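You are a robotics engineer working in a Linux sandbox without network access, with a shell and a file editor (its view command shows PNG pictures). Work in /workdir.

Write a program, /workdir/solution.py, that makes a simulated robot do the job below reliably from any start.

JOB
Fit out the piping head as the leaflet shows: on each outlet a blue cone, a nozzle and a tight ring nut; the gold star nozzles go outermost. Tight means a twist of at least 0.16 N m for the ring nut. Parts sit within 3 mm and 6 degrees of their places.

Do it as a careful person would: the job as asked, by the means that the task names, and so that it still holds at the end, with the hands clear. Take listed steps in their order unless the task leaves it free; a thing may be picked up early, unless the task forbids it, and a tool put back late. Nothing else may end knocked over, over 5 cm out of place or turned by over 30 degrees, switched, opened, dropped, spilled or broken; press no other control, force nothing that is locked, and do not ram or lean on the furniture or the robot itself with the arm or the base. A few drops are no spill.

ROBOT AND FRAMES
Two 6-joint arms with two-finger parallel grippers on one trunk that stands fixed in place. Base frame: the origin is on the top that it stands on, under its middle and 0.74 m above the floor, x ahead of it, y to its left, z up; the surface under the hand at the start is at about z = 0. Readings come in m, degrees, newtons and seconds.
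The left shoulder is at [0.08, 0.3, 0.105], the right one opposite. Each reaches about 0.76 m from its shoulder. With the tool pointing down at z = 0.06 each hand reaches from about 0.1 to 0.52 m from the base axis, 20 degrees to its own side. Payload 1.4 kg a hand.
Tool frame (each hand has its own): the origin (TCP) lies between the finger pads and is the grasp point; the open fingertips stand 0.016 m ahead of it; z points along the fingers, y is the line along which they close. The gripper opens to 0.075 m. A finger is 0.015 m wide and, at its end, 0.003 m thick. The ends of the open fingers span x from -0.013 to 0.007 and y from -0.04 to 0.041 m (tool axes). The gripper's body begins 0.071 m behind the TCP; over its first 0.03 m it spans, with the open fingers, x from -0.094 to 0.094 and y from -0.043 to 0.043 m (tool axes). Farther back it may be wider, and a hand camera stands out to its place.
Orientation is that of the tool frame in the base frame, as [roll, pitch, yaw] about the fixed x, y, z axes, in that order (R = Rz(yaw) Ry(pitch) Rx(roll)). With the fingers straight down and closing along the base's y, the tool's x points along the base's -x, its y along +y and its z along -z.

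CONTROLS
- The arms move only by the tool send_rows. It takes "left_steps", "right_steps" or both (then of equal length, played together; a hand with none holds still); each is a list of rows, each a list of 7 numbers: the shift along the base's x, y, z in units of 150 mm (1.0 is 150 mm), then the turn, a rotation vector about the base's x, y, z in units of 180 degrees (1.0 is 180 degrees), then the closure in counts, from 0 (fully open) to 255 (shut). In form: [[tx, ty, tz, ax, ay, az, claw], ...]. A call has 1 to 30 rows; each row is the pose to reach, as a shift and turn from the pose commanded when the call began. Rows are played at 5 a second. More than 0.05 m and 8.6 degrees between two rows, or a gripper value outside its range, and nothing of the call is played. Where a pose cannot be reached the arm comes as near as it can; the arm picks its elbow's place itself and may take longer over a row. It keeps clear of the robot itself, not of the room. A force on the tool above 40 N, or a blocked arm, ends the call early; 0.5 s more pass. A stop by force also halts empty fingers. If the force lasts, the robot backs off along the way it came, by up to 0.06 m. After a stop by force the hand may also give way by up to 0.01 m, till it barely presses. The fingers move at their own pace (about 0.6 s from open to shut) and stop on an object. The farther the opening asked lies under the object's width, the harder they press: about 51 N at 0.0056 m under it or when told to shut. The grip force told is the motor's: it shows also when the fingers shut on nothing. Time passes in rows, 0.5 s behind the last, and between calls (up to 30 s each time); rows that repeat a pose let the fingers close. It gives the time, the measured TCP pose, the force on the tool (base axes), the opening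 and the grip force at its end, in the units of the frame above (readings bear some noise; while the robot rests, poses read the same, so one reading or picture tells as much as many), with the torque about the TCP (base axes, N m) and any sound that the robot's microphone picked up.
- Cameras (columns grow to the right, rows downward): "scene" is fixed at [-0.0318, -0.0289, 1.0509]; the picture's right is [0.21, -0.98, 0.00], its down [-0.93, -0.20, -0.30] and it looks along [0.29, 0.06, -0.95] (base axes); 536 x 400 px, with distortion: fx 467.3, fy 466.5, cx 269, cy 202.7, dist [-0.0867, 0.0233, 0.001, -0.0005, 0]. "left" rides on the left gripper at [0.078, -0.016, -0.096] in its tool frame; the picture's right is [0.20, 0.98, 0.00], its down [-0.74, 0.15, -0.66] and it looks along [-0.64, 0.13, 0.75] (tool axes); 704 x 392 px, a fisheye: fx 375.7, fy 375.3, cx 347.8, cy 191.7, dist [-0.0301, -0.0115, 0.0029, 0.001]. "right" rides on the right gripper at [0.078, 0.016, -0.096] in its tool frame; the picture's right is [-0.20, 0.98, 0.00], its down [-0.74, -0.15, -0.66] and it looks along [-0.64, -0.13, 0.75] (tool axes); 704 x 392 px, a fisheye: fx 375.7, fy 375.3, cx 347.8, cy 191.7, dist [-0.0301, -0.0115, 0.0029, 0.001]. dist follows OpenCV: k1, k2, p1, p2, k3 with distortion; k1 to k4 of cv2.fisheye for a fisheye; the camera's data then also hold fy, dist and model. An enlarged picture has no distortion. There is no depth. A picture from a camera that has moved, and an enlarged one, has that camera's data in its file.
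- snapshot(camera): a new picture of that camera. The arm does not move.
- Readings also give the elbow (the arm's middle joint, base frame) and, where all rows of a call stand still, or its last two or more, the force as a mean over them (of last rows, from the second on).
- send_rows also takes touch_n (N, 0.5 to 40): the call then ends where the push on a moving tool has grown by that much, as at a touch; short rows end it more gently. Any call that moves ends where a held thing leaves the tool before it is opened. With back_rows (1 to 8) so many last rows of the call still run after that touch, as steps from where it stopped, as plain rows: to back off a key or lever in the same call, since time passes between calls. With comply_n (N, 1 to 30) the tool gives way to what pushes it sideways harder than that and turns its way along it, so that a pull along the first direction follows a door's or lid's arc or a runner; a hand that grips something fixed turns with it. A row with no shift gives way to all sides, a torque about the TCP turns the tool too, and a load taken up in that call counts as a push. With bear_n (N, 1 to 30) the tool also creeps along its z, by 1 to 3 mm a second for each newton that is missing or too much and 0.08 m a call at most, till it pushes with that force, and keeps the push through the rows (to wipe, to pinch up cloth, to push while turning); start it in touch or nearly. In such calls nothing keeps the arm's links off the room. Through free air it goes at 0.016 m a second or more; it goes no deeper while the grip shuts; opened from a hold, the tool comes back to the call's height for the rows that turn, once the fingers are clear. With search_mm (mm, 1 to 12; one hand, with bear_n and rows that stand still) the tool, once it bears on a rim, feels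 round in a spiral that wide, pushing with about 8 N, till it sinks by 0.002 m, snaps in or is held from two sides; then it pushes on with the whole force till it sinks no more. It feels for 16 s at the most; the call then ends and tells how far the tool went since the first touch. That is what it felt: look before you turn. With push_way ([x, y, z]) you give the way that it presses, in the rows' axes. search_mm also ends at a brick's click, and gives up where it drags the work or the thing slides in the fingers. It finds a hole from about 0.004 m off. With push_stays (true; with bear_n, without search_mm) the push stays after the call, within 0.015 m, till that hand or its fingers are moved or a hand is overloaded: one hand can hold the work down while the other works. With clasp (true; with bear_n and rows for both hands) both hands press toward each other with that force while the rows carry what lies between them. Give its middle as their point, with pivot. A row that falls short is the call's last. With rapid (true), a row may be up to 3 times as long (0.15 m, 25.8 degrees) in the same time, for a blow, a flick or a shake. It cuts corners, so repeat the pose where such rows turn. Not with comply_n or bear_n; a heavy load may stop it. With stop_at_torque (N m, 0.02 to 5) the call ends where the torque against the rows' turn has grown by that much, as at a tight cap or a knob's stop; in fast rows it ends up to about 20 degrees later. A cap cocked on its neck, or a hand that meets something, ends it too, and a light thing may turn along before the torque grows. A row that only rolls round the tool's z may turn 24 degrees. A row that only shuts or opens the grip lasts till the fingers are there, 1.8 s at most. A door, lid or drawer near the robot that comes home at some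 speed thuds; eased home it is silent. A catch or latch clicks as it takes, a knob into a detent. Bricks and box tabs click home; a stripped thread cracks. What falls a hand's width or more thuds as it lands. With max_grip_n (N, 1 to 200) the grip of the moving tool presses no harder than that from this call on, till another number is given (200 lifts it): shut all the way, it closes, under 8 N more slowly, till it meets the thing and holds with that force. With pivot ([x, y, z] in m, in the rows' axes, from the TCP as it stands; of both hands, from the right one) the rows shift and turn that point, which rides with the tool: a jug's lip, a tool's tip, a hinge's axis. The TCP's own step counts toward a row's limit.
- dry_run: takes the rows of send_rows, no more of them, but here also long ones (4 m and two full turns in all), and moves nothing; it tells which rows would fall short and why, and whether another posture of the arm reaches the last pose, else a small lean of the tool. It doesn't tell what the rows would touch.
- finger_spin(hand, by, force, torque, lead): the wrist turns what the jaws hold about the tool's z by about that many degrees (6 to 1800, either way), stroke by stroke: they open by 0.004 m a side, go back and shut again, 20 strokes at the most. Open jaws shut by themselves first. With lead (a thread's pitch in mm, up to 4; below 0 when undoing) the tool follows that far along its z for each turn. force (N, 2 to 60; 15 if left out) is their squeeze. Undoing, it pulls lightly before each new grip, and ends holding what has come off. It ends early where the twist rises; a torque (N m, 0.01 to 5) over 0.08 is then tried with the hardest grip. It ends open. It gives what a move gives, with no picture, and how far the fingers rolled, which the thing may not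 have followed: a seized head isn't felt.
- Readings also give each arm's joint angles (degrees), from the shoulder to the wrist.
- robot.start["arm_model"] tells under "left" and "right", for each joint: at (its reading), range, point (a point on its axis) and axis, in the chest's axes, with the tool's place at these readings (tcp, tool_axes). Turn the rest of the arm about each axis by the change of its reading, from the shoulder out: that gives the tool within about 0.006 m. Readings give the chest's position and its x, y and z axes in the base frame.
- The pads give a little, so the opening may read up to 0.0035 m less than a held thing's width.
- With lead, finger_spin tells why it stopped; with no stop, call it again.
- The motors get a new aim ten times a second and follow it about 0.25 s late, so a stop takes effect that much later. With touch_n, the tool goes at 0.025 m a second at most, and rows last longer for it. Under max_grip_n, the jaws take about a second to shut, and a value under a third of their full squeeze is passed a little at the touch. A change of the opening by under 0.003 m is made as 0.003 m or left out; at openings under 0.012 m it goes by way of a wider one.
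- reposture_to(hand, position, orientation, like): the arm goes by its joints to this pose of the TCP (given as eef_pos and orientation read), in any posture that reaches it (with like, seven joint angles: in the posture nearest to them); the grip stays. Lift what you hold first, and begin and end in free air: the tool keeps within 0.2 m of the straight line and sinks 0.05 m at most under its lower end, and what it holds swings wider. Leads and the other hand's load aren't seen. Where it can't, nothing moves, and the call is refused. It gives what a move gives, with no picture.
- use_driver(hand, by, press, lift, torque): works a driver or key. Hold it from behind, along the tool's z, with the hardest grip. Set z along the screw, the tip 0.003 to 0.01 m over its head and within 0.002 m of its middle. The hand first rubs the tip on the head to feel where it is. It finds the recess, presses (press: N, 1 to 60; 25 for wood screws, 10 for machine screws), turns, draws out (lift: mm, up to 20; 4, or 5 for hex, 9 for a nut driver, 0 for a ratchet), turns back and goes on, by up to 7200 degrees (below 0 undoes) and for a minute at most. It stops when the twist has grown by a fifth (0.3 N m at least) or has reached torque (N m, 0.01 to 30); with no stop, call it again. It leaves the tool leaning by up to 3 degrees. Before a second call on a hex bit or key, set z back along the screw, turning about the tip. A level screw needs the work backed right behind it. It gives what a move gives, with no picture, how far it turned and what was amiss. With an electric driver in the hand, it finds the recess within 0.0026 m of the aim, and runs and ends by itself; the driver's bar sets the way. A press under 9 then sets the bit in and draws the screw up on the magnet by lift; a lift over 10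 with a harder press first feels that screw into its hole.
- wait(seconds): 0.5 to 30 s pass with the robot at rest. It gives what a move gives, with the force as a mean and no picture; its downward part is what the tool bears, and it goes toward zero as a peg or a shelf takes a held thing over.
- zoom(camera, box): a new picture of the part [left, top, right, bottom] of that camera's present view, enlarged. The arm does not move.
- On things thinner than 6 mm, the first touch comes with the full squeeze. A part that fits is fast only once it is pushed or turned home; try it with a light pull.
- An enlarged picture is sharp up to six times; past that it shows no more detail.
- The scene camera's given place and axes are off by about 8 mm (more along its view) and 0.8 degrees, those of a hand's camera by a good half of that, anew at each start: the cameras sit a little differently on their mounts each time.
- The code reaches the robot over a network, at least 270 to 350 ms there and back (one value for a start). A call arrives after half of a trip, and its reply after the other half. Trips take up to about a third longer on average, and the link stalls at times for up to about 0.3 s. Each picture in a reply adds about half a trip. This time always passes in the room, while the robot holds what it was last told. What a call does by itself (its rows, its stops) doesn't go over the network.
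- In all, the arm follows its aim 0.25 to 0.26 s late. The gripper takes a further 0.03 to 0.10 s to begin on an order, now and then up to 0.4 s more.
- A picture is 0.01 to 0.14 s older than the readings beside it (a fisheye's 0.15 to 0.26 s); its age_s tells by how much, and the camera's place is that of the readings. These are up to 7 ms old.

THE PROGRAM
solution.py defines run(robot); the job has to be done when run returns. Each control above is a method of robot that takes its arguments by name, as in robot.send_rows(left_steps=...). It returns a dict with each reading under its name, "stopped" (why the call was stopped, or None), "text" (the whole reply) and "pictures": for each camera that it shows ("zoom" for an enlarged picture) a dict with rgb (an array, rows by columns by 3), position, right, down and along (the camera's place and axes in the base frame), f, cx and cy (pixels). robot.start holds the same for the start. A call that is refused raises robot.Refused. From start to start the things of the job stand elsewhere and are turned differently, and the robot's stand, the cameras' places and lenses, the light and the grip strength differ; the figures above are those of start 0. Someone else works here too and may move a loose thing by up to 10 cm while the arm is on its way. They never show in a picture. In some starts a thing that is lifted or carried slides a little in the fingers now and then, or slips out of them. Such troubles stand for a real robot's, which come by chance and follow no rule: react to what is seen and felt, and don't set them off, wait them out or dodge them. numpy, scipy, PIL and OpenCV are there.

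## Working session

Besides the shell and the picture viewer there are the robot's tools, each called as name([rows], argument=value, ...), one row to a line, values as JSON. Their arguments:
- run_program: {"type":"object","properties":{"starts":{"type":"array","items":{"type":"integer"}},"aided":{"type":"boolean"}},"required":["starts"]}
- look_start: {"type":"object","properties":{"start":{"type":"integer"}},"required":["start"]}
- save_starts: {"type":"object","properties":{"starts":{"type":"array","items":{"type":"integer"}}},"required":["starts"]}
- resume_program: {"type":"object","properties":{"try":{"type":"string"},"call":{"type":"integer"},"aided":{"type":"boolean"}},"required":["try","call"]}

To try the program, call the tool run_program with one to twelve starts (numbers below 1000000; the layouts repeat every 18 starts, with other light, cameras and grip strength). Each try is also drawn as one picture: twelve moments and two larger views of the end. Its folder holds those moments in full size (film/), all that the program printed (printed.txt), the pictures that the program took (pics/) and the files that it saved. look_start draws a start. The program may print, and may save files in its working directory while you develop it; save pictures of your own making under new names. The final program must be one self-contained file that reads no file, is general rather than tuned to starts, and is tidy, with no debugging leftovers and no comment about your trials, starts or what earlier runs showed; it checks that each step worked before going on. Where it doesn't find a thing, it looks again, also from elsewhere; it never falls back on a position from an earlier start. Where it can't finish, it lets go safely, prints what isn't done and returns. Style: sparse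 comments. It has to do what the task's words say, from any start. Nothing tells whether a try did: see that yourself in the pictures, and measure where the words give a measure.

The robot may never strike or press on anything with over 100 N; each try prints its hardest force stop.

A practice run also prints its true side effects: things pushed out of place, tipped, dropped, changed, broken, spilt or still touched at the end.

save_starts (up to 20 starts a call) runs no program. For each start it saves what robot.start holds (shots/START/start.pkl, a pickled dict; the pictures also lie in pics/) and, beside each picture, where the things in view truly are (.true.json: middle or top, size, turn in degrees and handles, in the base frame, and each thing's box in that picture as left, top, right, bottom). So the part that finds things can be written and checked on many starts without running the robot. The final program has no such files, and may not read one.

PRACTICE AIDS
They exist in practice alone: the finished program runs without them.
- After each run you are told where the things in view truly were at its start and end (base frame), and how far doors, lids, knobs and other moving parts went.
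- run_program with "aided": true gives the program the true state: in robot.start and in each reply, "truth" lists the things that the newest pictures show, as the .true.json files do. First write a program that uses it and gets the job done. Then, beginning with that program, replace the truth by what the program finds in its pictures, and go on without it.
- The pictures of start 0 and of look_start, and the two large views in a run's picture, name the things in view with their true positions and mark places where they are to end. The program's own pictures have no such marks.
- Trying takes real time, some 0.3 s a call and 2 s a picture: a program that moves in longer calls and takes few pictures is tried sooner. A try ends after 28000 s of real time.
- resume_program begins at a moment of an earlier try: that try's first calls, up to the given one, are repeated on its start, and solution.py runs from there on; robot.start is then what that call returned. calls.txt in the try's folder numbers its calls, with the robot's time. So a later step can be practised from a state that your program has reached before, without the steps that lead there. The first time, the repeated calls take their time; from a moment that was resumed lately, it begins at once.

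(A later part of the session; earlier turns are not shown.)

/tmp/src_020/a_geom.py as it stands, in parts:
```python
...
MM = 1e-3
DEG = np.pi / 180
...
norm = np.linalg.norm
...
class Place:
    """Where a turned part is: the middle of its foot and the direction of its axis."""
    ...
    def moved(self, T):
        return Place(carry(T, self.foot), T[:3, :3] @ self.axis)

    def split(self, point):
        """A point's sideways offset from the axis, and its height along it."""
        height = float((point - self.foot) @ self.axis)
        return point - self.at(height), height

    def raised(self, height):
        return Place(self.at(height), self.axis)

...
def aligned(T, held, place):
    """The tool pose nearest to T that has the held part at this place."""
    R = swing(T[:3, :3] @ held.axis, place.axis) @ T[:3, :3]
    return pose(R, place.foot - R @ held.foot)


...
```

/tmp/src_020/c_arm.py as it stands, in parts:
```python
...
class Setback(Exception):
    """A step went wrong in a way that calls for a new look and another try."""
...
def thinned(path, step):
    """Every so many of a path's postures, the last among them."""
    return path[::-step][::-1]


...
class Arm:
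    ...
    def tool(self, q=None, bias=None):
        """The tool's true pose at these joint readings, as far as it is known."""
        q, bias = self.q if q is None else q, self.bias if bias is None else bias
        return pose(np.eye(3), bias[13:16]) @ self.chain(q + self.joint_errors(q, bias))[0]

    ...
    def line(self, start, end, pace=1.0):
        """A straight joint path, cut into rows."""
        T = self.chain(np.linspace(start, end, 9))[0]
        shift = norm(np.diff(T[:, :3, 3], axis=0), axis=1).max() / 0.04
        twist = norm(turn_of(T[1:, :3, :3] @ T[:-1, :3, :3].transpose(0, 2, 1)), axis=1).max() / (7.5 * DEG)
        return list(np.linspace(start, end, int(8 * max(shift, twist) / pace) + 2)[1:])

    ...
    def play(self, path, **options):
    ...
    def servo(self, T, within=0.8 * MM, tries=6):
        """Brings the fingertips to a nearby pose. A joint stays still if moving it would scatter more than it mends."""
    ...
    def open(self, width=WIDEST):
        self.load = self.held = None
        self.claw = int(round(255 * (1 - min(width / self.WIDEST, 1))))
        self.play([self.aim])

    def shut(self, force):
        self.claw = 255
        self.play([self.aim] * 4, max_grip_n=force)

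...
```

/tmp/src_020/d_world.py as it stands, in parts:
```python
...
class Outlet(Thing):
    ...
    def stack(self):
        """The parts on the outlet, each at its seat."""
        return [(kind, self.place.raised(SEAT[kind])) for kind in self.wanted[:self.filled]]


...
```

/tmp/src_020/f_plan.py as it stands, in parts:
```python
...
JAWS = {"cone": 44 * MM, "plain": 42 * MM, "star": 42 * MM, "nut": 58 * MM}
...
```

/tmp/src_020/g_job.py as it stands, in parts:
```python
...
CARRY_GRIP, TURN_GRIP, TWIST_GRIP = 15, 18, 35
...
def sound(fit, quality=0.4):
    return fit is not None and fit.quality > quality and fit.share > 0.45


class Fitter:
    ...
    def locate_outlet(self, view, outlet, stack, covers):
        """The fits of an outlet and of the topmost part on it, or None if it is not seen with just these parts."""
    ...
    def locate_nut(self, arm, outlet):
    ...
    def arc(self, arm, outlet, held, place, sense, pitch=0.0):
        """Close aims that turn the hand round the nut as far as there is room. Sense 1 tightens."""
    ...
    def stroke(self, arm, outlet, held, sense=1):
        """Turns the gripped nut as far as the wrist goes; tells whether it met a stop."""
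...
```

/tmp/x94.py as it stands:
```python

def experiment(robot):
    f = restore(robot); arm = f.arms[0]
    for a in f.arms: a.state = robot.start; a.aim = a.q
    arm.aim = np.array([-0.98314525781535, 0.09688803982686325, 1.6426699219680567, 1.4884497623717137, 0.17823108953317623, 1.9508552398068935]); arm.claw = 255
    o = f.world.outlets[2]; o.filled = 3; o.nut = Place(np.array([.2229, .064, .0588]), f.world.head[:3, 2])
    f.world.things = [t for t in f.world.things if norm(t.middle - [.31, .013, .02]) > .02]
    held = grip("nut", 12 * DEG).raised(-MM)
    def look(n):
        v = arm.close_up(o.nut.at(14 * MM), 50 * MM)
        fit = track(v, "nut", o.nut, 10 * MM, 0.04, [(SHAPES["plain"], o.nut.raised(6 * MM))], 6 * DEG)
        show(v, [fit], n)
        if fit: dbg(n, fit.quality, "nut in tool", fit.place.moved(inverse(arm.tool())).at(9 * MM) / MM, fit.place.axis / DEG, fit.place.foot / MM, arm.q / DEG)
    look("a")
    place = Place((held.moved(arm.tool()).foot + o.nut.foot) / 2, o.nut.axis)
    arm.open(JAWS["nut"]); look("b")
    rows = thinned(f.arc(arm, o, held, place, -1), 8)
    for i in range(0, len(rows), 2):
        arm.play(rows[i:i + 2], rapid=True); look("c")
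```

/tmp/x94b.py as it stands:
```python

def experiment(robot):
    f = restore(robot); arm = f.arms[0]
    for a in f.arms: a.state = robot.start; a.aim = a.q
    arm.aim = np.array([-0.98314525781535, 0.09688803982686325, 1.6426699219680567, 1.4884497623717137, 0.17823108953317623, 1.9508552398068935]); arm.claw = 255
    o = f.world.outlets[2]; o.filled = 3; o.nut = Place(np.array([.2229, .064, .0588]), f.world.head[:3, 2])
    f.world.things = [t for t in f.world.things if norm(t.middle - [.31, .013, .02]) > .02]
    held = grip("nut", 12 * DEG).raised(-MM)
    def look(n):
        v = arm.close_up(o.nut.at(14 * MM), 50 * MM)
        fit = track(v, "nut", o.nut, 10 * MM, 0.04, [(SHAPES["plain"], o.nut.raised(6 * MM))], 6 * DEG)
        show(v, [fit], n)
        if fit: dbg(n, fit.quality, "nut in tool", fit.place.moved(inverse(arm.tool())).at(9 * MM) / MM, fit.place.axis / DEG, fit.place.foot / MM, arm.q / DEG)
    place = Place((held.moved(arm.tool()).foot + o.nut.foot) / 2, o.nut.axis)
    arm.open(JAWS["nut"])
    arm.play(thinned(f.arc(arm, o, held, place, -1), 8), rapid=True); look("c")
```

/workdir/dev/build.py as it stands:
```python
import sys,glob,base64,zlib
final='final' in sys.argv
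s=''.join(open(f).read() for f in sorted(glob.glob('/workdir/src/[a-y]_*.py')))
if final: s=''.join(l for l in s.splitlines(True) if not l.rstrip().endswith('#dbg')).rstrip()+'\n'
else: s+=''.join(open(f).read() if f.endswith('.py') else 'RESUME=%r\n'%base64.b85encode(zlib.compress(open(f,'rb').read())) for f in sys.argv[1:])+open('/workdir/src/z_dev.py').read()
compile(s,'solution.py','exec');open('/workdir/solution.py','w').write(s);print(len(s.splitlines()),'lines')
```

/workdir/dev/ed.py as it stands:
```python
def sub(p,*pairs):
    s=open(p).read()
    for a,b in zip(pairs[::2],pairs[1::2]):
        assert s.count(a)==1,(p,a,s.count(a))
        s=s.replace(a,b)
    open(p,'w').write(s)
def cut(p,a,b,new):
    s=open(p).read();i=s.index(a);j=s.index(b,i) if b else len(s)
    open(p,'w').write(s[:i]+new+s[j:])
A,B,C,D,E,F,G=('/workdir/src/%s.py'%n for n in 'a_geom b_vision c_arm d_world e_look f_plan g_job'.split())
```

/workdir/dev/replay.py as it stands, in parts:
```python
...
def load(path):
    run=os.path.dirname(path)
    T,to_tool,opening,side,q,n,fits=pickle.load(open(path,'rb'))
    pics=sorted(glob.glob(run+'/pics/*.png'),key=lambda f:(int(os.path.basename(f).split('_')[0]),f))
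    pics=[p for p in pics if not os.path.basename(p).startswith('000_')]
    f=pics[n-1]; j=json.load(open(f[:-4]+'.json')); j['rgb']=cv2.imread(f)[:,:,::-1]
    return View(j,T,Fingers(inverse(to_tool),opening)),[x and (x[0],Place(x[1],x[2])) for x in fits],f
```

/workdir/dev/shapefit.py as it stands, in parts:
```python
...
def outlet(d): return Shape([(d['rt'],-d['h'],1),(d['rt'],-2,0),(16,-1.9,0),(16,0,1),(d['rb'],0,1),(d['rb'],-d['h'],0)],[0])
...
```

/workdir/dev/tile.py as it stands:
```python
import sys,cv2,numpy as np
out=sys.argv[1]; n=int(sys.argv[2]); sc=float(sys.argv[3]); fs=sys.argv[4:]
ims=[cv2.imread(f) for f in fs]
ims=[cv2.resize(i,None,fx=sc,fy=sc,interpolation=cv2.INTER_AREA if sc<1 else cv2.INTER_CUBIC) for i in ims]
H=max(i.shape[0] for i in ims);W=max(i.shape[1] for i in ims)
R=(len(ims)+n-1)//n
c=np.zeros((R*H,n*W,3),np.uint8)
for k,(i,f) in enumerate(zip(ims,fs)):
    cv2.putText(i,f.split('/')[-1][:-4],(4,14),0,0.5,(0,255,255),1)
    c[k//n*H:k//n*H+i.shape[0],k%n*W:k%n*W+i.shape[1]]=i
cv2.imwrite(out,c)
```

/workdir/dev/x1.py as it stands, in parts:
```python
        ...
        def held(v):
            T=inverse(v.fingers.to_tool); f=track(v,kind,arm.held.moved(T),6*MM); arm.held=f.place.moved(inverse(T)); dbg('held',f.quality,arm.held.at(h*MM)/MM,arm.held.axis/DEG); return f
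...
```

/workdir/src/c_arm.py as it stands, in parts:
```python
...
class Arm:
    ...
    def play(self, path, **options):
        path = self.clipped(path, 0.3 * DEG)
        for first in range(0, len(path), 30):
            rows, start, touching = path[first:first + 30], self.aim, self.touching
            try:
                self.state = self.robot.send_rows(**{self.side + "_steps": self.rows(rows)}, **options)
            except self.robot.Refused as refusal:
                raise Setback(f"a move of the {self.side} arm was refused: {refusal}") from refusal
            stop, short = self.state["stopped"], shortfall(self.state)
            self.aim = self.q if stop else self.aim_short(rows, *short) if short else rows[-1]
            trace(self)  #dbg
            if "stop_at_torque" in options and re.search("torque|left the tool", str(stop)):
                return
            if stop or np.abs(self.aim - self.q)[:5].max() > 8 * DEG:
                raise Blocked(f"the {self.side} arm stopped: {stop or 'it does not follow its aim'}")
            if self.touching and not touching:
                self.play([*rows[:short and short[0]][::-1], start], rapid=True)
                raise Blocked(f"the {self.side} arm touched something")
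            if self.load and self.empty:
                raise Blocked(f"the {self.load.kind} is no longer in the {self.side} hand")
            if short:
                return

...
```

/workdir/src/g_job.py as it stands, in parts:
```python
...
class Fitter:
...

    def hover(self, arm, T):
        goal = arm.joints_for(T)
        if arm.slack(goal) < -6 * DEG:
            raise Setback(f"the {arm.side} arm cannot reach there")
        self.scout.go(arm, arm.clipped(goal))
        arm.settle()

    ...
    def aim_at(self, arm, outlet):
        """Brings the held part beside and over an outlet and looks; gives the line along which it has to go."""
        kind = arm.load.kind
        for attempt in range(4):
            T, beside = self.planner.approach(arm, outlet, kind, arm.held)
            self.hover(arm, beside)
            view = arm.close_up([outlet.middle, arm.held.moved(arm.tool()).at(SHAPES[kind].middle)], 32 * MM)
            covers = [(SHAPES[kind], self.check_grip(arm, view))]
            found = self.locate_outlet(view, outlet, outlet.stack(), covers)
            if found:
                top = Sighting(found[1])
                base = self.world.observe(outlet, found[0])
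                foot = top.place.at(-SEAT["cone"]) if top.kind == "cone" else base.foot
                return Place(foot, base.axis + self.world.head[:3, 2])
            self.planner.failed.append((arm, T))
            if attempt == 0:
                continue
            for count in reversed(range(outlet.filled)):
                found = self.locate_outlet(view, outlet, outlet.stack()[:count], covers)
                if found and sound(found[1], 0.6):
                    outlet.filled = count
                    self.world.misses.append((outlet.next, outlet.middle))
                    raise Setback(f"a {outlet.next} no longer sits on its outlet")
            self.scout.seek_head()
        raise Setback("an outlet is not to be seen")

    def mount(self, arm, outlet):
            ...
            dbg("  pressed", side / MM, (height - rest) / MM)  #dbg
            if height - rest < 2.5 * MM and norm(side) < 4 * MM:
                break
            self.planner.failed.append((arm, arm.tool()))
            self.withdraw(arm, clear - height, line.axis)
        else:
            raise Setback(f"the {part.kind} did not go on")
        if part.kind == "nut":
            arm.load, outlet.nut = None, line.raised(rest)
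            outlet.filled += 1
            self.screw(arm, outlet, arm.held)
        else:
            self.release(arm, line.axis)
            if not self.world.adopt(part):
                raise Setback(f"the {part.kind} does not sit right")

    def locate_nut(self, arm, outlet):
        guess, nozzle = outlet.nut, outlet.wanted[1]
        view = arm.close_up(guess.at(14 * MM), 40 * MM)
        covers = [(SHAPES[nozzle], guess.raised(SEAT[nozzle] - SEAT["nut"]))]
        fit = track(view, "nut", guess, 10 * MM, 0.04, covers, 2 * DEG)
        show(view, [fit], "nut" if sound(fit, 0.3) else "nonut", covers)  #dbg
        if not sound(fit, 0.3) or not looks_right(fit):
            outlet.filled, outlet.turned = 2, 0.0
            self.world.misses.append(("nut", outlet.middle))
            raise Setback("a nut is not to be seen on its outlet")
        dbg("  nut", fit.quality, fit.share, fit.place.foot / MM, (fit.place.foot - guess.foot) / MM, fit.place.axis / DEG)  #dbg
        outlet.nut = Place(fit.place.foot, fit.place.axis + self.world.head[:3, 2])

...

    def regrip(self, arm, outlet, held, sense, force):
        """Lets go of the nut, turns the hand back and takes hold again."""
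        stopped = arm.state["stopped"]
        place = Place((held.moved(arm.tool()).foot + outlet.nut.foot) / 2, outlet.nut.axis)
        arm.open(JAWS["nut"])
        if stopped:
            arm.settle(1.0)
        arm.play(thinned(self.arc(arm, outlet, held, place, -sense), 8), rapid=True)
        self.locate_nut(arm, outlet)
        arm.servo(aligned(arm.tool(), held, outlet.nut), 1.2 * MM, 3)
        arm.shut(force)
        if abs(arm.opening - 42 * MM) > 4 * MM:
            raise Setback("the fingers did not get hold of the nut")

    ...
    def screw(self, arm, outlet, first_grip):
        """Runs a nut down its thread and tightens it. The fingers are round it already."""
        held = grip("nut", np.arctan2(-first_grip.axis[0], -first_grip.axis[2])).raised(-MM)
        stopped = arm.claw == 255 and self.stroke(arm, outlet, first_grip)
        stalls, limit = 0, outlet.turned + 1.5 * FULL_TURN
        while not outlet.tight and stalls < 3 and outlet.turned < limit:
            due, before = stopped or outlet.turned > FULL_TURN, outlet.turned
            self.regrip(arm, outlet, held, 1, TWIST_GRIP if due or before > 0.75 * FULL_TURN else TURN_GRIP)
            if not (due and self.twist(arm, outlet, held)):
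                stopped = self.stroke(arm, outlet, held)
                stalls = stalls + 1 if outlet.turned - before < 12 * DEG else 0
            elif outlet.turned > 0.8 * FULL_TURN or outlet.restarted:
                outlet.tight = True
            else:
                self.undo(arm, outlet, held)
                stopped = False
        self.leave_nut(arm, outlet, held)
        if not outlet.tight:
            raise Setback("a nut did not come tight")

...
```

View /tmp/t.png

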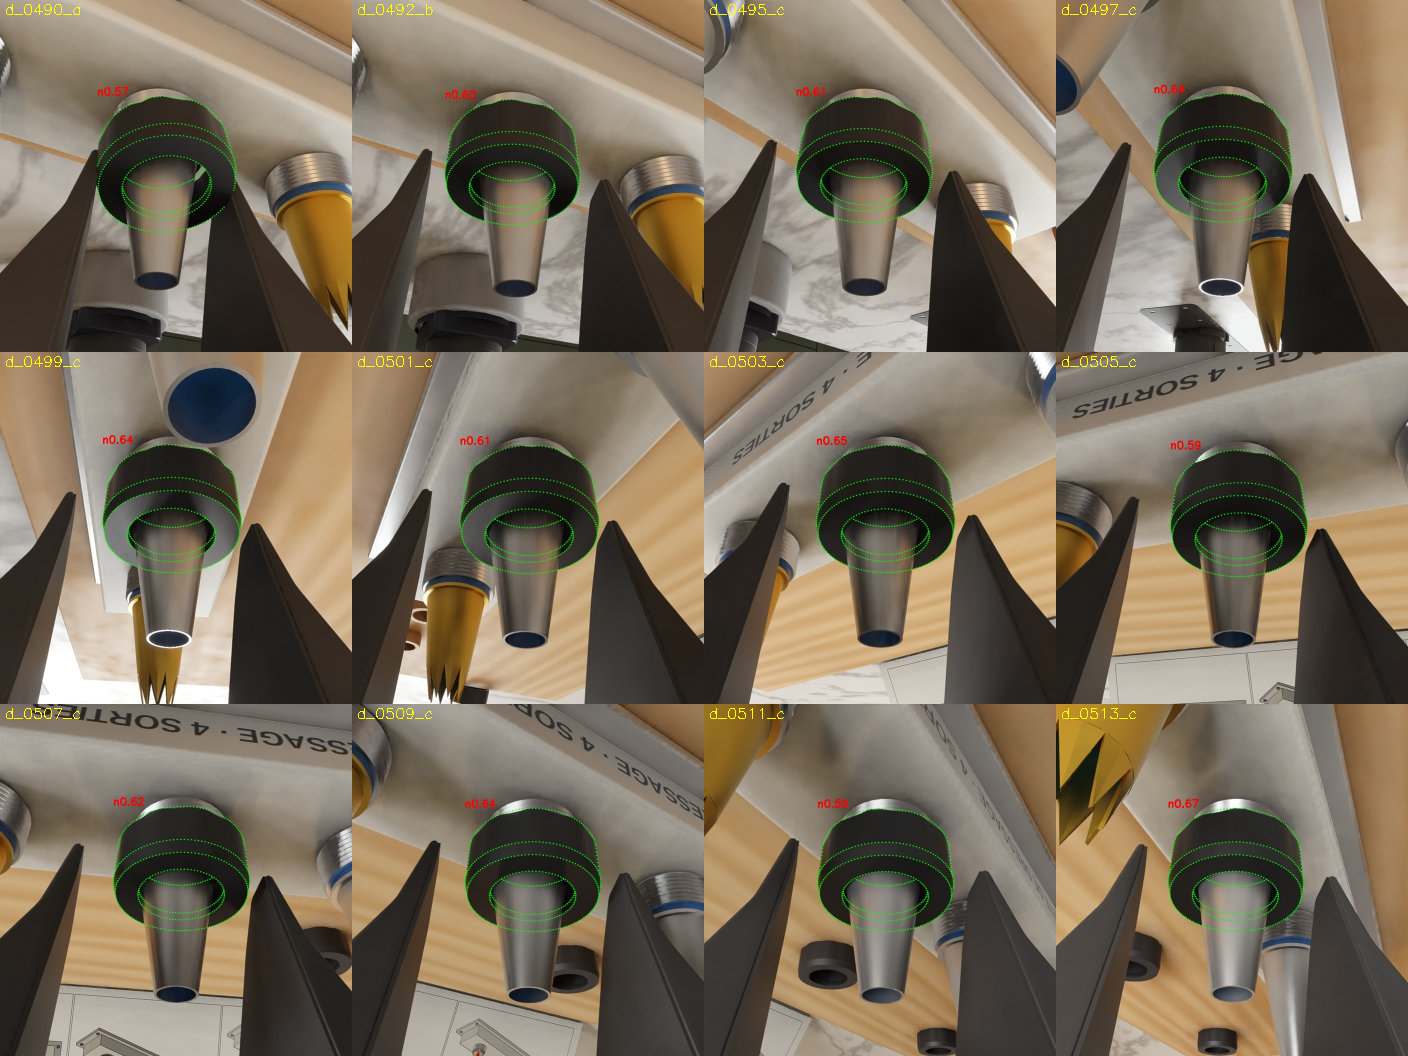

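```bash
cd /workdir; python3 - <<'E'
s=open('/tmp/x94.py').read()
i=s.index('    look("a")')
open('/tmp/x94b.py','w').write(s[:i]+'''    place = Place((held.moved(arm.tool()).foot + o.nut.foot) / 2, o.nut.axis)
    arm.open(JAWS["nut"])
    arm.play(thinned(f.arc(arm, o, held, place, -1), 8), rapid=True); look("c")
''')
E
python3 dev/build.py /tmp/x94b.py runs/020_start94/ck_0489.pkl
```

```text
2143 lines
```

resume_program(try="020_start94", call=530)

```text
start 94: the program ran to its end; ended at 887 s after 4 calls; force stops 0; side effects: none; picture: runs/023_start94/film.png
truly, at the start (base frame, m): piping head middle [0.226, 0.101, 0.036], turned -90.0 degrees; star nozzle middle [0.367, 0.048, 0.035], turned -178.0 degrees; blue cone middle [0.102, 0.419, 0.013], turned 33.0 degrees; plain nozzle middle [0.393, -0.084, 0.035], turned -28.0 degrees; blue cone middle [0.153, 0.025, 0.027], turned 15.0 degrees; plain nozzle middle [0.398, 0.287, 0.035], turned -9.0 degrees; blue cone middle [0.251, -0.206, 0.027], turned -108.0 degrees; star nozzle middle [0.425, 0.235, 0.035], turned 124.0 degrees; ring nut middle [0.369, 0.384, 0.021], turned -80.0 degrees; ring nut middle [0.349, 0.178, 0.021], turned 39.0 degrees; ring nut middle [0.315, 0.013, 0.021], turned -3.0 degrees; ring nut middle [0.343, -0.3, 0.017], turned -33.0 degrees; nozzle board middle [0.301, 0.101, 0.011], turned -90.0 degrees; piping head leaflet middle [0.565, 0.08, 0.133], turned -90.0 degrees
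truly, at the end (base frame, m):
```

```bash
cd /workdir && cat runs/023_start94/log.txt | cut -c1-200; python3 dev/tile.py /tmp/t.png 2 0.7 runs/023_start94/d_*.jpg runs/020_start94/d_0534_nonut.jpg; ls runs/023_start94/film
```

```text
[493 886s] c 0.17 nut in tool [-4.4  4.1 27.7] [ 6.8  2.7 56.8] [219.3  72.7  47.6] [ -54.4    5.7   92.9   86.3  -11.4 -108.8]
[493 886s] real 13.33 cpu 0.27 pics 1
00_876s.png
01_876s.png
02_876s.png
03_876s.png
04_876s.png
05_876s.png
06_887s.png
07_887s.png
08_887s.png
09_887s.png
10_887s.png
11_887s.png
```

View /tmp/t.png

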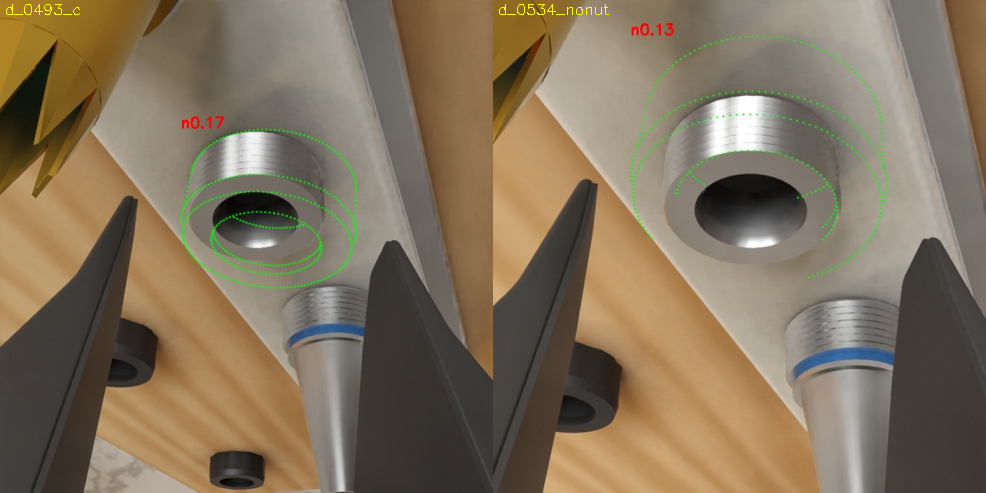

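```bash
cd /workdir; sed 's/arm.open(JAWS\["nut"\])/arm.open(68 * MM)/' /tmp/x94b.py > /tmp/x94c.py; python3 dev/build.py /tmp/x94c.py runs/020_start94/ck_0489.pkl
```

```text
2143 lines
```

resume_program(try="020_start94", call=530)

```text
start 94: the program ran to its end; ended at 887 s after 4 calls; force stops 0; side effects: none; picture: runs/024_start94/film.png
truly, at the start (base frame, m): piping head middle [0.226, 0.101, 0.036], turned -90.0 degrees; star nozzle middle [0.367, 0.048, 0.035], turned -178.0 degrees; blue cone middle [0.102, 0.419, 0.013], turned 33.0 degrees; plain nozzle middle [0.393, -0.084, 0.035], turned -28.0 degrees; blue cone middle [0.153, 0.025, 0.027], turned 15.0 degrees; plain nozzle middle [0.398, 0.287, 0.035], turned -9.0 degrees; blue cone middle [0.251, -0.206, 0.027], turned -108.0 degrees; star nozzle middle [0.425, 0.235, 0.035], turned 124.0 degrees; ring nut middle [0.369, 0.384, 0.021], turned -80.0 degrees; ring nut middle [0.349, 0.178, 0.021], turned 39.0 degrees; ring nut middle [0.315, 0.013, 0.021], turned -3.0 degrees; ring nut middle [0.343, -0.3, 0.017], turned -33.0 degrees; nozzle board middle [0.301, 0.101, 0.011], turned -90.0 degrees; piping head leaflet middle [0.565, 0.08, 0.133], turned -90.0 degrees
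truly, at the end (base frame, m): piping head middle [0.226, 0.1, 0.036], turned -90.0 degrees; blue cone middle [0.225, 0.136, 0.065], turned 124.0 degrees; star nozzle middle [0.226, -0.005, 0.086], turned 139.0 degrees; blue cone middle [0.225, 0.205, 0.065], turned -90.0 degrees; plain nozzle middle [0.108, 0.065, 0.014], turned -82.0 degrees; blue cone middle [0.057, 0.028, 0.015], turned 132.0 degrees; plain nozzle middle [0.226, 0.135, 0.086], turned -57.0 degrees; blue cone middle [0.226, -0.005, 0.065], turned 8.0 degrees; star nozzle middle [0.225, 0.205, 0.086], turned 109.0 degrees; ring nut middle [0.369, 0.384, 0.021], turned -80.0 degrees; ring nut middle [0.349, 0.178, 0.021], turned 39.0 degrees; ring nut middle [0.118, 0.065, 0.021], turned -82.0 degrees; ring nut middle [0.343, -0.3, 0.017], turned -33.0 degrees; nozzle board middle [0.301, 0.101, 0.011], turned -90.0 degrees; piping head leaflet middle [0.565, 0.08, 0.133], turned -90.0 degrees
```

```bash
cd /workdir && python3 dev/build.py >/dev/null; cat > /tmp/st.py <<'E'
import glob,re,numpy as np
rows=[]
for p in sorted(glob.glob('runs/01[679]_start*/log.txt')+glob.glob('runs/020_start*/log.txt')):
    t=open(p).read()
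    for seg in t.split('STEP ')[1:]:
        if not seg.startswith('nut'): continue
        seg=seg.split('SETBACK')[0]
        st=re.findall(r'stroke ([\d.]+) ([\d.-]+) (\w+)',seg)
        pr=re.findall(r'pressed \[(.*?)\] ([\d.-]+)',seg)
        stop=[float(s[1]) for s in st if s[2]=='True']
        if st and stop and pr: rows.append((p.split('/')[1],float(st[0][1]),float(st[1][1]),stop[0],float(pr[-1][1]),np.linalg.norm(np.array(pr[-1][0].split(),float))))
a=np.array([r[1:] for r in rows]);print(len(a))
print(np.histogram(a[:,2],[0,900,1000,1040,1060,1070,1080,1090,1100,1120,1140,1160,1180,1200,1250,1300,1400,2000]))
for r in rows:
    if r[3]>1115: print(r[0],np.round(r[1:],1))
E
python3 /tmp/st.py
```

```text
156
(array([ 3,  0,  2,  2,  3, 57, 50, 13,  9,  4,  1,  6,  4,  2,  0,  0,  0]), array([   0,  900, 1000, 1040, 1060, 1070, 1080, 1090, 1100, 1120, 1140,
       1160, 1180, 1200, 1250, 1300, 1400, 2000]))
016_start25 [8.8200e+01 3.0670e+02 1.1729e+03 9.0000e-01 1.8000e+00]
016_start25 [ 7.9500e+01  2.9640e+02  1.1686e+03 -7.0000e-01  3.0000e-01]
016_start27 [8.3600e+01 3.0230e+02 1.1328e+03 1.6000e+00 6.0000e-01]
016_start33 [  92.6  314.2 1191.     2.4    2.3]
017_start21 [ 9.860e+01  3.159e+02  1.176e+03 -3.000e-01  8.000e-01]
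017_start24 [1.2390e+02 3.4290e+02 1.2089e+03 1.0000e+00 1.7000e+00]
017_start26 [1.0580e+02 3.2410e+02 1.1522e+03 2.1000e+00 8.0000e-01]
017_start29 [8.360e+01 3.009e+02 1.162e+03 4.000e-01 6.000e-01]
017_start31 [8.8600e+01 3.0740e+02 1.1622e+03 1.7000e+00 9.0000e-01]
019_start40 [9.0400e+01 3.1050e+02 1.1887e+03 4.0000e-01 1.6000e+00]
019_start58 [  92.6  311.1 1194.3    2.     2.2]
019_start58 [9.0100e+01 3.1010e+02 1.1889e+03 1.5000e+00 1.0000e+00]
019_start69 [ 1.2940e+02  3.4820e+02  1.2154e+03 -4.0000e-01  1.7000e+00]
020_start112 [ 122.5  342.6 1166.9    1.7    1.5]
020_start61 [9.9900e+01 3.2010e+02 1.1201e+03 1.1000e+00 2.6000e+00]
020_start62 [1.3320e+02 3.4910e+02 1.1229e+03 1.7000e+00 7.0000e-01]
020_start94 [ 116.5  336.4 1121.5   -2.8    3.1]
```

```bash
cd /workdir && cat > dev/rec.py <<'E'
import pickle,sys,numpy as np
np.set_printoptions(precision=1,suppress=True,linewidth=200)
s,a,b=sys.argv[1],int(sys.argv[2]),int(sys.argv[3])
for c,side,aim,q,f,t,w in pickle.load(open(f'runs/{s}/rec.pkl','rb')):
    if a<=c<=b: print(c,side[0],np.degrees(q),np.degrees(aim-q),f,t,w)
E
python3 dev/rec.py 020_start107 571 602; grep -n -E "SETBACK|STEP nut|pressed" runs/020_start107/log.txt | tail -14 | cut -c1-170; grep -n -B4 "did not get hold" runs/020_start125/log.txt | cut -c1-200
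```

```text
571 l [-80.7  49.1  31.5  95.6   3.5  87.4] [ 0.3  1.  -1.   1.3  1.2  2.2] [-1.4, 10.9, -5.6] [-0.29, -0.15, 0.03] 0.0421
572 l [-80.8  49.2  31.2  96.    3.4  88.7] [ 0.4  1.  -0.8  0.9  1.3  0.9] [0.1, -0.2, -0.6] [0.04, 0.0, 0.01] 0.0581
574 l [-83.3  49.5  31.   96.7 -31.7 -90.1] [-0.3  0.4  1.5 -0.1 -0.4 -2.3] [0.3, 11.4, -1.9] [-0.09, 0.0, -0.02] 0.0581
576 l [-83.4  49.9  30.8  97.1 -32.5 -91.7] [-0.4 -0.3  3.6 -3.1 -0.9  0.5] [0.7, -1.8, 1.4] [0.07, 0.07, 0.03] 0.0581
577 l [-83.4  49.7  31.4  96.3 -32.7 -90.6] [-0.4  0.1  2.8 -2.2 -0.1  0.9] [1.0, -2.1, 2.3] [0.07, -0.02, 0.06] 0.0581
578 l [-83.6  49.8  31.4  96.5 -32.8 -90.5] [-0.4 -0.1  3.2 -0.9  0.   0.2] [0.0, 0.5, 0.7] [-0.09, -0.03, 0.01] 0.0581
579 l [-83.6  49.8  31.5  96.7 -32.7 -90.5] [-0.4 -0.1  3.1 -1.   0.   0.2] [0.1, 0.8, 1.7] [0.0, 0.09, 0.01] 0.0425
581 l [-80.6  47.7  34.   92.2   3.4  79.4] [0. 0. 0. 0. 0. 0.] [0.9, -5.8, 2.8] [0.09, 0.03, -0.29] 0.0429
582 l [-80.6  47.9  33.7  92.4   3.5  79.5] [-0.  -0.1  0.2 -0.2 -0.  -0.1] [-0.5, -0.1, 0.9] [-0.02, 0.01, -0.02] 0.0577
583 l [-80.6  47.5  36.7  90.1   3.3  77.9] [-0.   0.2 -2.8  2.1  0.2  1.4] [-1.6, 4.2, -2.7] [-0.03, -0.01, -0.02] 0.0577
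585 l [-83.3  50.8  27.3  99.3 -31.8 -89.8] [-0.2 -0.8  5.2 -2.6 -0.1 -3. ] [-0.2, 8.8, -2.4] [-0.04, 0.02, -0.04] 0.0577
587 l [-83.3  50.8  28.4  98.7 -32.  -92.1] [-0.1 -4.5  8.2 -6.7 -0.8  1.4] [1.7, -4.4, 0.3] [0.02, 0.04, 0.05] 0.0577
588 l [-83.3  50.9  28.3  98.8 -32.  -92.2] [-0.  -4.6  8.4 -6.8 -0.8  1.4] [-0.3, -2.0, 0.1] [0.02, 0.08, 0.04] 0.0577
589 l [-83.3  50.9  25.3 100.7 -32.  -92.2] [-0.3 -3.1  6.7 -4.8 -0.6  0.6] [0.4, 5.9, -2.9] [-0.02, 0.06, -0.04] 0.0577
590 r [-69.7  -0.6  85.5  75.1   0.3  -0.1] [-0.3  0.6 -0.5 -0.1 -0.3  0.1] [0.4, -0.5, 0.1] [0.01, -0.01, -0.04] 0.0581
591 l [-83.4  50.9  25.  101.1 -32.  -92.2] [-0.2 -3.1  7.  -5.2 -0.6  0.6] [0.0, 5.8, -1.8] [-0.03, 0.07, -0.01] 0.0577
593 l [-83.3  43.6  25.8  90.8  -3.6  39. ] [-0.3  1.1  0.5  0.7 -0.2  1.1] [-0.3, 8.0, -4.9] [0.0, 0.06, 0.06] 0.0577
594 l [-83.8  45.5  22.7  93.9  -4.2  39.9] [ 0.2 -0.8  3.5 -2.3  0.5  0.3] [-0.6, 5.3, -3.1] [0.01, -0.01, 0.01] 0.0577
596 l [-83.3  45.3  23.8  93.5  -3.4  40.4] [ 0.6  0.1  1.7 -1.2  1.3  0.7] [-0.5, 0.6, -0.1] [0.06, -0.04, 0.07] 0.0577
597 l [-83.3  45.4  24.7  93.6  -3.4  40.5] [ 0.2 -0.   1.6 -1.6  0.4  0.1] [0.6, -4.1, 2.6] [0.07, 0.0, 0.01] 0.0577
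598 l [-83.   42.7  33.5  87.9  -3.4  40.5] [ 0.6 -2.1  1.6 -2.1  0.1  0.6] [0.0, -10.1, 2.2] [0.11, 0.02, 0.07] 0.0577
599 l [-83.   42.6  31.8  88.3  -3.5  40.5] [ 0.4 -0.5 -0.9  1.3  0.1  0.2] [-0.5, 1.9, -2.9] [-0.1, -0.03, 0.0] 0.0577
600 l [-82.6  42.4  34.8  86.   -3.5  40.7] [ 0.6  0.   1.6 -1.8  0.   0.8] [-0.4, -4.8, 2.0] [0.03, 0.01, 0.04] 0.0577
601 l [-82.   41.1  42.5  79.9  -2.9  41.6] [ 0.6 -1.8  0.7 -1.3  1.2  0.8] [0.5, -9.6, 3.0] [0.11, -0.06, 0.08] 0.0577
602 l [-82.   41.1  40.5  81.1  -2.9  41.8] [ 0.2 -0.6 -0.6  1.1  0.4  0.1] [-0.1, 3.3, -2.4] [-0.05, -0.03, 0.01] 0.0577
260:[319 506s]   pressed [0.4 0.5 0.1] -0.46
293:[360 571s]   pressed [0.3 0.3 0.1] 0.78
299:[365 576s] STEP nut [326.1  25.9  20.7] 0.0 to 0
329:[405 644s]   pressed [-1.  -0.  -0.3] 1.05
354:[469 763s] STEP nut [341.9 293.5  20.9] 0.0 to 1
384:[519 841s]   pressed [ 0.  1. -0.] 0.87
406:[587 968s] SETBACK the left arm stopped: it does not follow its aim
426:[623 1021s] STEP nut [ 406.4 -362.6   21.5] 0.0 to 2
456:[667 1088s]   pressed [-0.7  0.1 -0.2] 0.1
555:[877 1365s] STEP nut [ 461.8 -131.9   20.6] 0.0 to 3
569:[897 1394s] SETBACK the right hand cannot get a nut onto an outlet with this grip
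580:[912 1420s] STEP nut [ 336.9 -303.7   21.4] 0.0 to 3
609:[945 1471s]   pressed [ 0.2 -0.2  0.1] -0.25
698:[1092 1675s] SETBACK the right arm stopped: stopped in row 3 (right hand): the held thing left the tool; the commanded pose is now the measured one
426-[562 1026s]   pressed [0.  1.7 0. ] 1.77
427-[564 1030s]   stroke 58.5 57.55 False [0.16, -0.03, 0.13]
428-[568 1036s]   nut 0.53 0.71 [ 172.3 -166.    54.8] [-2.5  2.7 -1.1] [-14.   -0.1  55.5]
429-[571 1041s]   servo [9.9 5.6 4.6] [  2.6 -13.7  22. ] [-0.   1.5 -7.6  2.9 -0.4 -0.5] [0.5 1.9 0.6 1.6 1.  0.6 0.3 1.1 1.2 1.3 1.7 0.9]
430:[572 1046s] SETBACK the fingers did not get hold of the nut
```

```bash
cd /workdir && python3 - <<'E'
exec(open('dev/ed.py').read())
sub(C,"""            if stop or np.abs(self.aim - self.q)[:5].max() > 8 * DEG:
""","""            if stop or np.abs(self.aim - self.q)[:5].max() > 12 * DEG:
                self.aim = self.q
""")
sub(G,"""            for count in reversed(range(outlet.filled)):
                found = self.locate_outlet(view, outlet, outlet.stack()[:count], covers)
                if found and sound(found[1], 0.6):
                    outlet.filled = count
                    self.world.misses.append((outlet.next, outlet.middle))
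                    raise Setback(f"a {outlet.next} no longer sits on its outlet")
""","""            self.recount(view, outlet, covers)
""",
"""    def hover(self, arm, T):""",'''    def recount(self, view, outlet, covers=()):
        """Checks that an outlet does not show with fewer parts than it was given."""
        for count in reversed(range(outlet.filled)):
            found = self.locate_outlet(view, outlet, outlet.stack()[:count], covers)
            if found and sound(found[1], 0.6):
                self.world.misses += [(kind, outlet.middle) for kind in outlet.wanted[count:outlet.filled]]
                outlet.filled = count
                raise Setback(f"a {outlet.next} no longer sits on its outlet")

    def hover(self, arm, T):''',
"""            arm.load, outlet.nut = None, line.raised(rest)
            outlet.filled += 1
""","""            outlet.nut = line.raised(rest)
            outlet.filled += 1
""",
"""            self.world.misses.append(("nut", outlet.middle))
""","""            self.world.misses.append(("nut", outlet.middle))
            self.recount(view, outlet)
""",
'''    def regrip(self, arm, outlet, held, sense, force):''','''    def take_nut(self, arm, outlet, held, force):
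        self.locate_nut(arm, outlet)
        arm.servo(aligned(arm.tool(), held, outlet.nut), 1.2 * MM, 3)
        arm.shut(force)
        if abs(arm.opening - 42 * MM) > 4 * MM:
            raise Setback("the fingers did not get hold of the nut")

    def regrip(self, arm, outlet, held, sense, force):''',
"""rapid=True)
        self.locate_nut(arm, outlet)
        arm.servo(aligned(arm.tool(), held, outlet.nut), 1.2 * MM, 3)
        arm.shut(force)
        if abs(arm.opening - 42 * MM) > 4 * MM:
            raise Setback("the fingers did not get hold of the nut")
""","""rapid=True)
        self.take_nut(arm, outlet, held, force)
""",
'''"""Runs a nut down its thread and tightens it. The fingers are round it already."""''','''"""Lets the nut between the fingers settle square, then runs it down its thread and tightens it."""''',
"""        stopped = arm.claw == 255 and self.stroke(arm, outlet, first_grip)
""","""        arm.open(JAWS["nut"])
        self.take_nut(arm, outlet, held, TURN_GRIP)
        stopped = self.stroke(arm, outlet, held)
""")
E
python3 dev/build.py; python3 dev/rec.py 020_start125 562 573; sed -n '555,580p' runs/020_start107/log.txt | cut -c1-200
```

```text
2137 lines
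562 l [-81.1  38.6  49.6  72.6  -5.   32.5] [-0.   0.6  0.  -0.8 -0.4  0.2] [-1.3, 0.2, 0.9] [0.1, 0.11, 0.02] 0.0432
564 l [-80.1  49.1  30.2  96.8   4.6  88.5] [-0.1  0.5  0.4 -0.  -0.   1.8] [-1.9, 8.7, -4.2] [0.16, -0.03, 0.13] 0.0432
565 l [-80.3  48.9  30.5  96.7   4.5  89.3] [0.  0.7 0.1 0.  0.1 1. ] [0.5, 0.9, 0.2] [0.0, -0.01, -0.04] 0.0582
567 l [-83.1  49.8  28.8  97.1 -32.9 -85.9] [-0.4  0.2  2.3 -0.3 -0.3 -3.3] [0.1, 10.4, -3.6] [-0.04, 0.03, -0.05] 0.0582
569 l [-83.7  49.9  28.7  98.6 -32.3 -88.7] [-0.5  0.   2.7 -1.6  1.6  0. ] [1.2, -2.2, 2.5] [0.01, -0.07, -0.02] 0.0582
570 l [-83.6  49.5  32.   96.5 -33.2 -87.3] [-0.2 -3.4  3.6 -3.7 -0.4  1.3] [-0.4, -10.0, 1.5] [0.03, 0.1, 0.01] 0.0582
571 l [-83.6  49.4  26.6  97.  -32.8 -87.1] [-0.1 -0.9  3.7 -1.6  1.9  0.3] [0.1, 6.2, -1.9] [-0.01, -0.05, -0.01] 0.0582
572 l [-83.6  49.3  26.6  99.4 -32.7 -86.9] [-0.1 -0.9  3.7 -4.   1.8  0.1] [-0.1, 3.2, 0.3] [0.04, -0.04, 0.01] 0.0176
573 l [-83.6  49.3  26.6  99.4 -32.7 -86.9] [-0.1 -0.9  3.7 -4.1  1.8  0.1] [0.1, 2.8, -0.7] [-0.03, -0.04, 0.02] 0.0176
[877 1365s] STEP nut [ 461.8 -131.9   20.6] 0.0 to 3
[877 1365s] plan right lean -18.0 pick 1.24 mount 10.51 detour inf [  9.5  37.5  66.4  74.7 -20.1  89. ]
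[877 1365s]   route 3 0.1 [18.9 28. ]
[878 1365s]   route 3 0.1 [18.9 29. ]
[883 1375s]   see nut 0.73 1.0 [ 462.5 -134.4   20.1] [ 0.7 -2.5 -0.5] [-0.2  0.  57.3]
[884 1378s]   servo [7.6 1.5] [-0.6  0.2 -2. ] [ 0.  -0.   0.5 -0.5  0.   0.1] [0.5 0.7 1.  1.4 1.1 0.5 0.5 0.7 1.1 1.6 1.1 1.1]
[887 1382s]   servo [6.4 5.6 2.2 1.2] [-1.1  0.2  0.1] [ 0.1  0.1 -0.1  0.4  0.   0.1] [0.5 0.7 1.  1.2 1.1 0.7 0.5 0.9 1.  1.4 1.1 1.1]
[888 1382s]   see nut 0.72 1.0 [ 462.7 -133.7   19.8] [ 1.1 -0.9 -0.9] [-0.2  0.2 57.3]
[889 1384s]   servo [6.5 0.9] [-0.7  0.   0.9] [-0.  -0.4  0.5 -0.3 -0.1  0.1] [0.5 0.7 1.  1.4 1.1 0.7 0.5 0.9 1.1 1.4 1.1 1.1]
[892 1387s]   servo [7.2 5.5 2.5 1.1] [ 0.1 -0.1  1.6] [-0.   0.1 -0.5  0.6 -0.  -0. ] [0.5 0.7 1.  1.3 1.1 0.8 0.5 1.2 1.1 1.4 1.2 1.1]
[894 1391s]   servo [9.8] [0.9 0.5 1.4] [ 0.   0.6 -1.3  1.1  0.  -0.3] [0.5 0.7 1.  1.3 1.1 0.8 0.5 1.2 1.1 1.4 1.2 1.1]
[895 1393s]   servo [8.9] [-3.5 -0.3 -9.4] [ 0.   0.8  0.9 -0.3 -0.1  0.4] [0.5 1.  1.  1.3 1.1 0.8 0.5 1.2 1.1 1.1 1.2 1.1]
[896 1394s]   servo [16.7] [ 0.1  0.7 -5.6] [ 0.1  1.  -0.4  0.2 -0.1  0.2] [0.5 1.2 0.8 1.3 1.1 0.9 0.5 1.2 1.1 1.  1.2 1.1]
[897 1394s]   grip 0.68 0.94 change [-1.4  0.1  0.4] 0.62 w 42.5
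[897 1394s] SETBACK the right hand cannot get a nut onto an outlet with this grip
[899 1398s]   route 1 0.5 [31.8 40.4]
[902 1406s]   grip 0.68 0.94 change [-0. -0.  0.] 0.03 w 42.5
[903 1408s]   servo [8.  1.1] [-0.7  0.1  1.2] [-0.1  0.1 -0.3  0.5 -0.2 -0.2] [0.5 1.2 0.8 1.5 1.1 0.9 0.5 1.2 1.3 1.  1.2 1.1]
[904 1409s]   servo [8.8 1.9] [-1.8  0.4 -0.1] [-0.  -0.4  0.5 -0.1 -0.2 -0.1] [0.5 1.2 0.8 1.7 1.1 0.9 0.5 1.2 1.2 1.  1.2 1.1]
[905 1410s]   servo [8.  1.8] [-1.6 -0.2 -1.1] [-0.2 -0.1  0.4 -0.1 -0.3 -0.2] [0.5 1.2 0.8 1.7 1.1 0.9 0.5 1.2 1.1 1.  1.2 1.1]
[909 1417s]   servo [9.9] [ 0.3 -0.3 -1.2] [-0.1  0.   0.2 -0.4 -0.1 -0.1] [0.5 1.2 0.9 1.7 1.1 0.9 0.5 1.2 1.1 1.2 1.2 1.1]
[910 1418s]   servo [10.7] [0.8 0.2 0.3] [-0.  -0.1 -0.  -0.1 -0.1  0.1] [0.5 1.2 0.9 1.7 1.1 0.9 0.5 1.2 1.1 1.3 1.2 1.1]
[911 1420s]   servo [9.7] [ 0.8 -0.1  0.3] [-0.   0.5 -0.6  0.4 -0.  -0.3] [0.5 1.2 0.8 1.7 1.1 0.9 0.5 1.2 1.1 1.3 1.2 1.1]
[912 1420s]   see nut 0.66 1.0 [ 336.6 -303.7   22.2] [ 5.9 -3.3 -9. ] [ 0.6  0.3 57.3]
[912 1420s]   moved nut [ 5.9 -3.3 -9. ]
[912 1420s] STEP nut [ 336.9 -303.7   21.4] 0.0 to 3
```

```bash
cd /workdir && python3 - <<'E'
exec(open('dev/ed.py').read())
sub(G,"""        arm.servo(aligned(arm.tool(), held, outlet.nut), 1.2 * MM, 3)
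        arm.shut(force)
""","""        T = aligned(arm.tool(), held, outlet.nut)
        for within in (1.2 * MM, 4.5 * MM):
            arm.servo(T, within, 3)
        arm.shut(force)
""")
E
python3 dev/build.py && cp solution.py /tmp/sol_025.py && rm -rf /tmp/src_025 && cp -r src /tmp/src_025
```

```text
2139 lines
```

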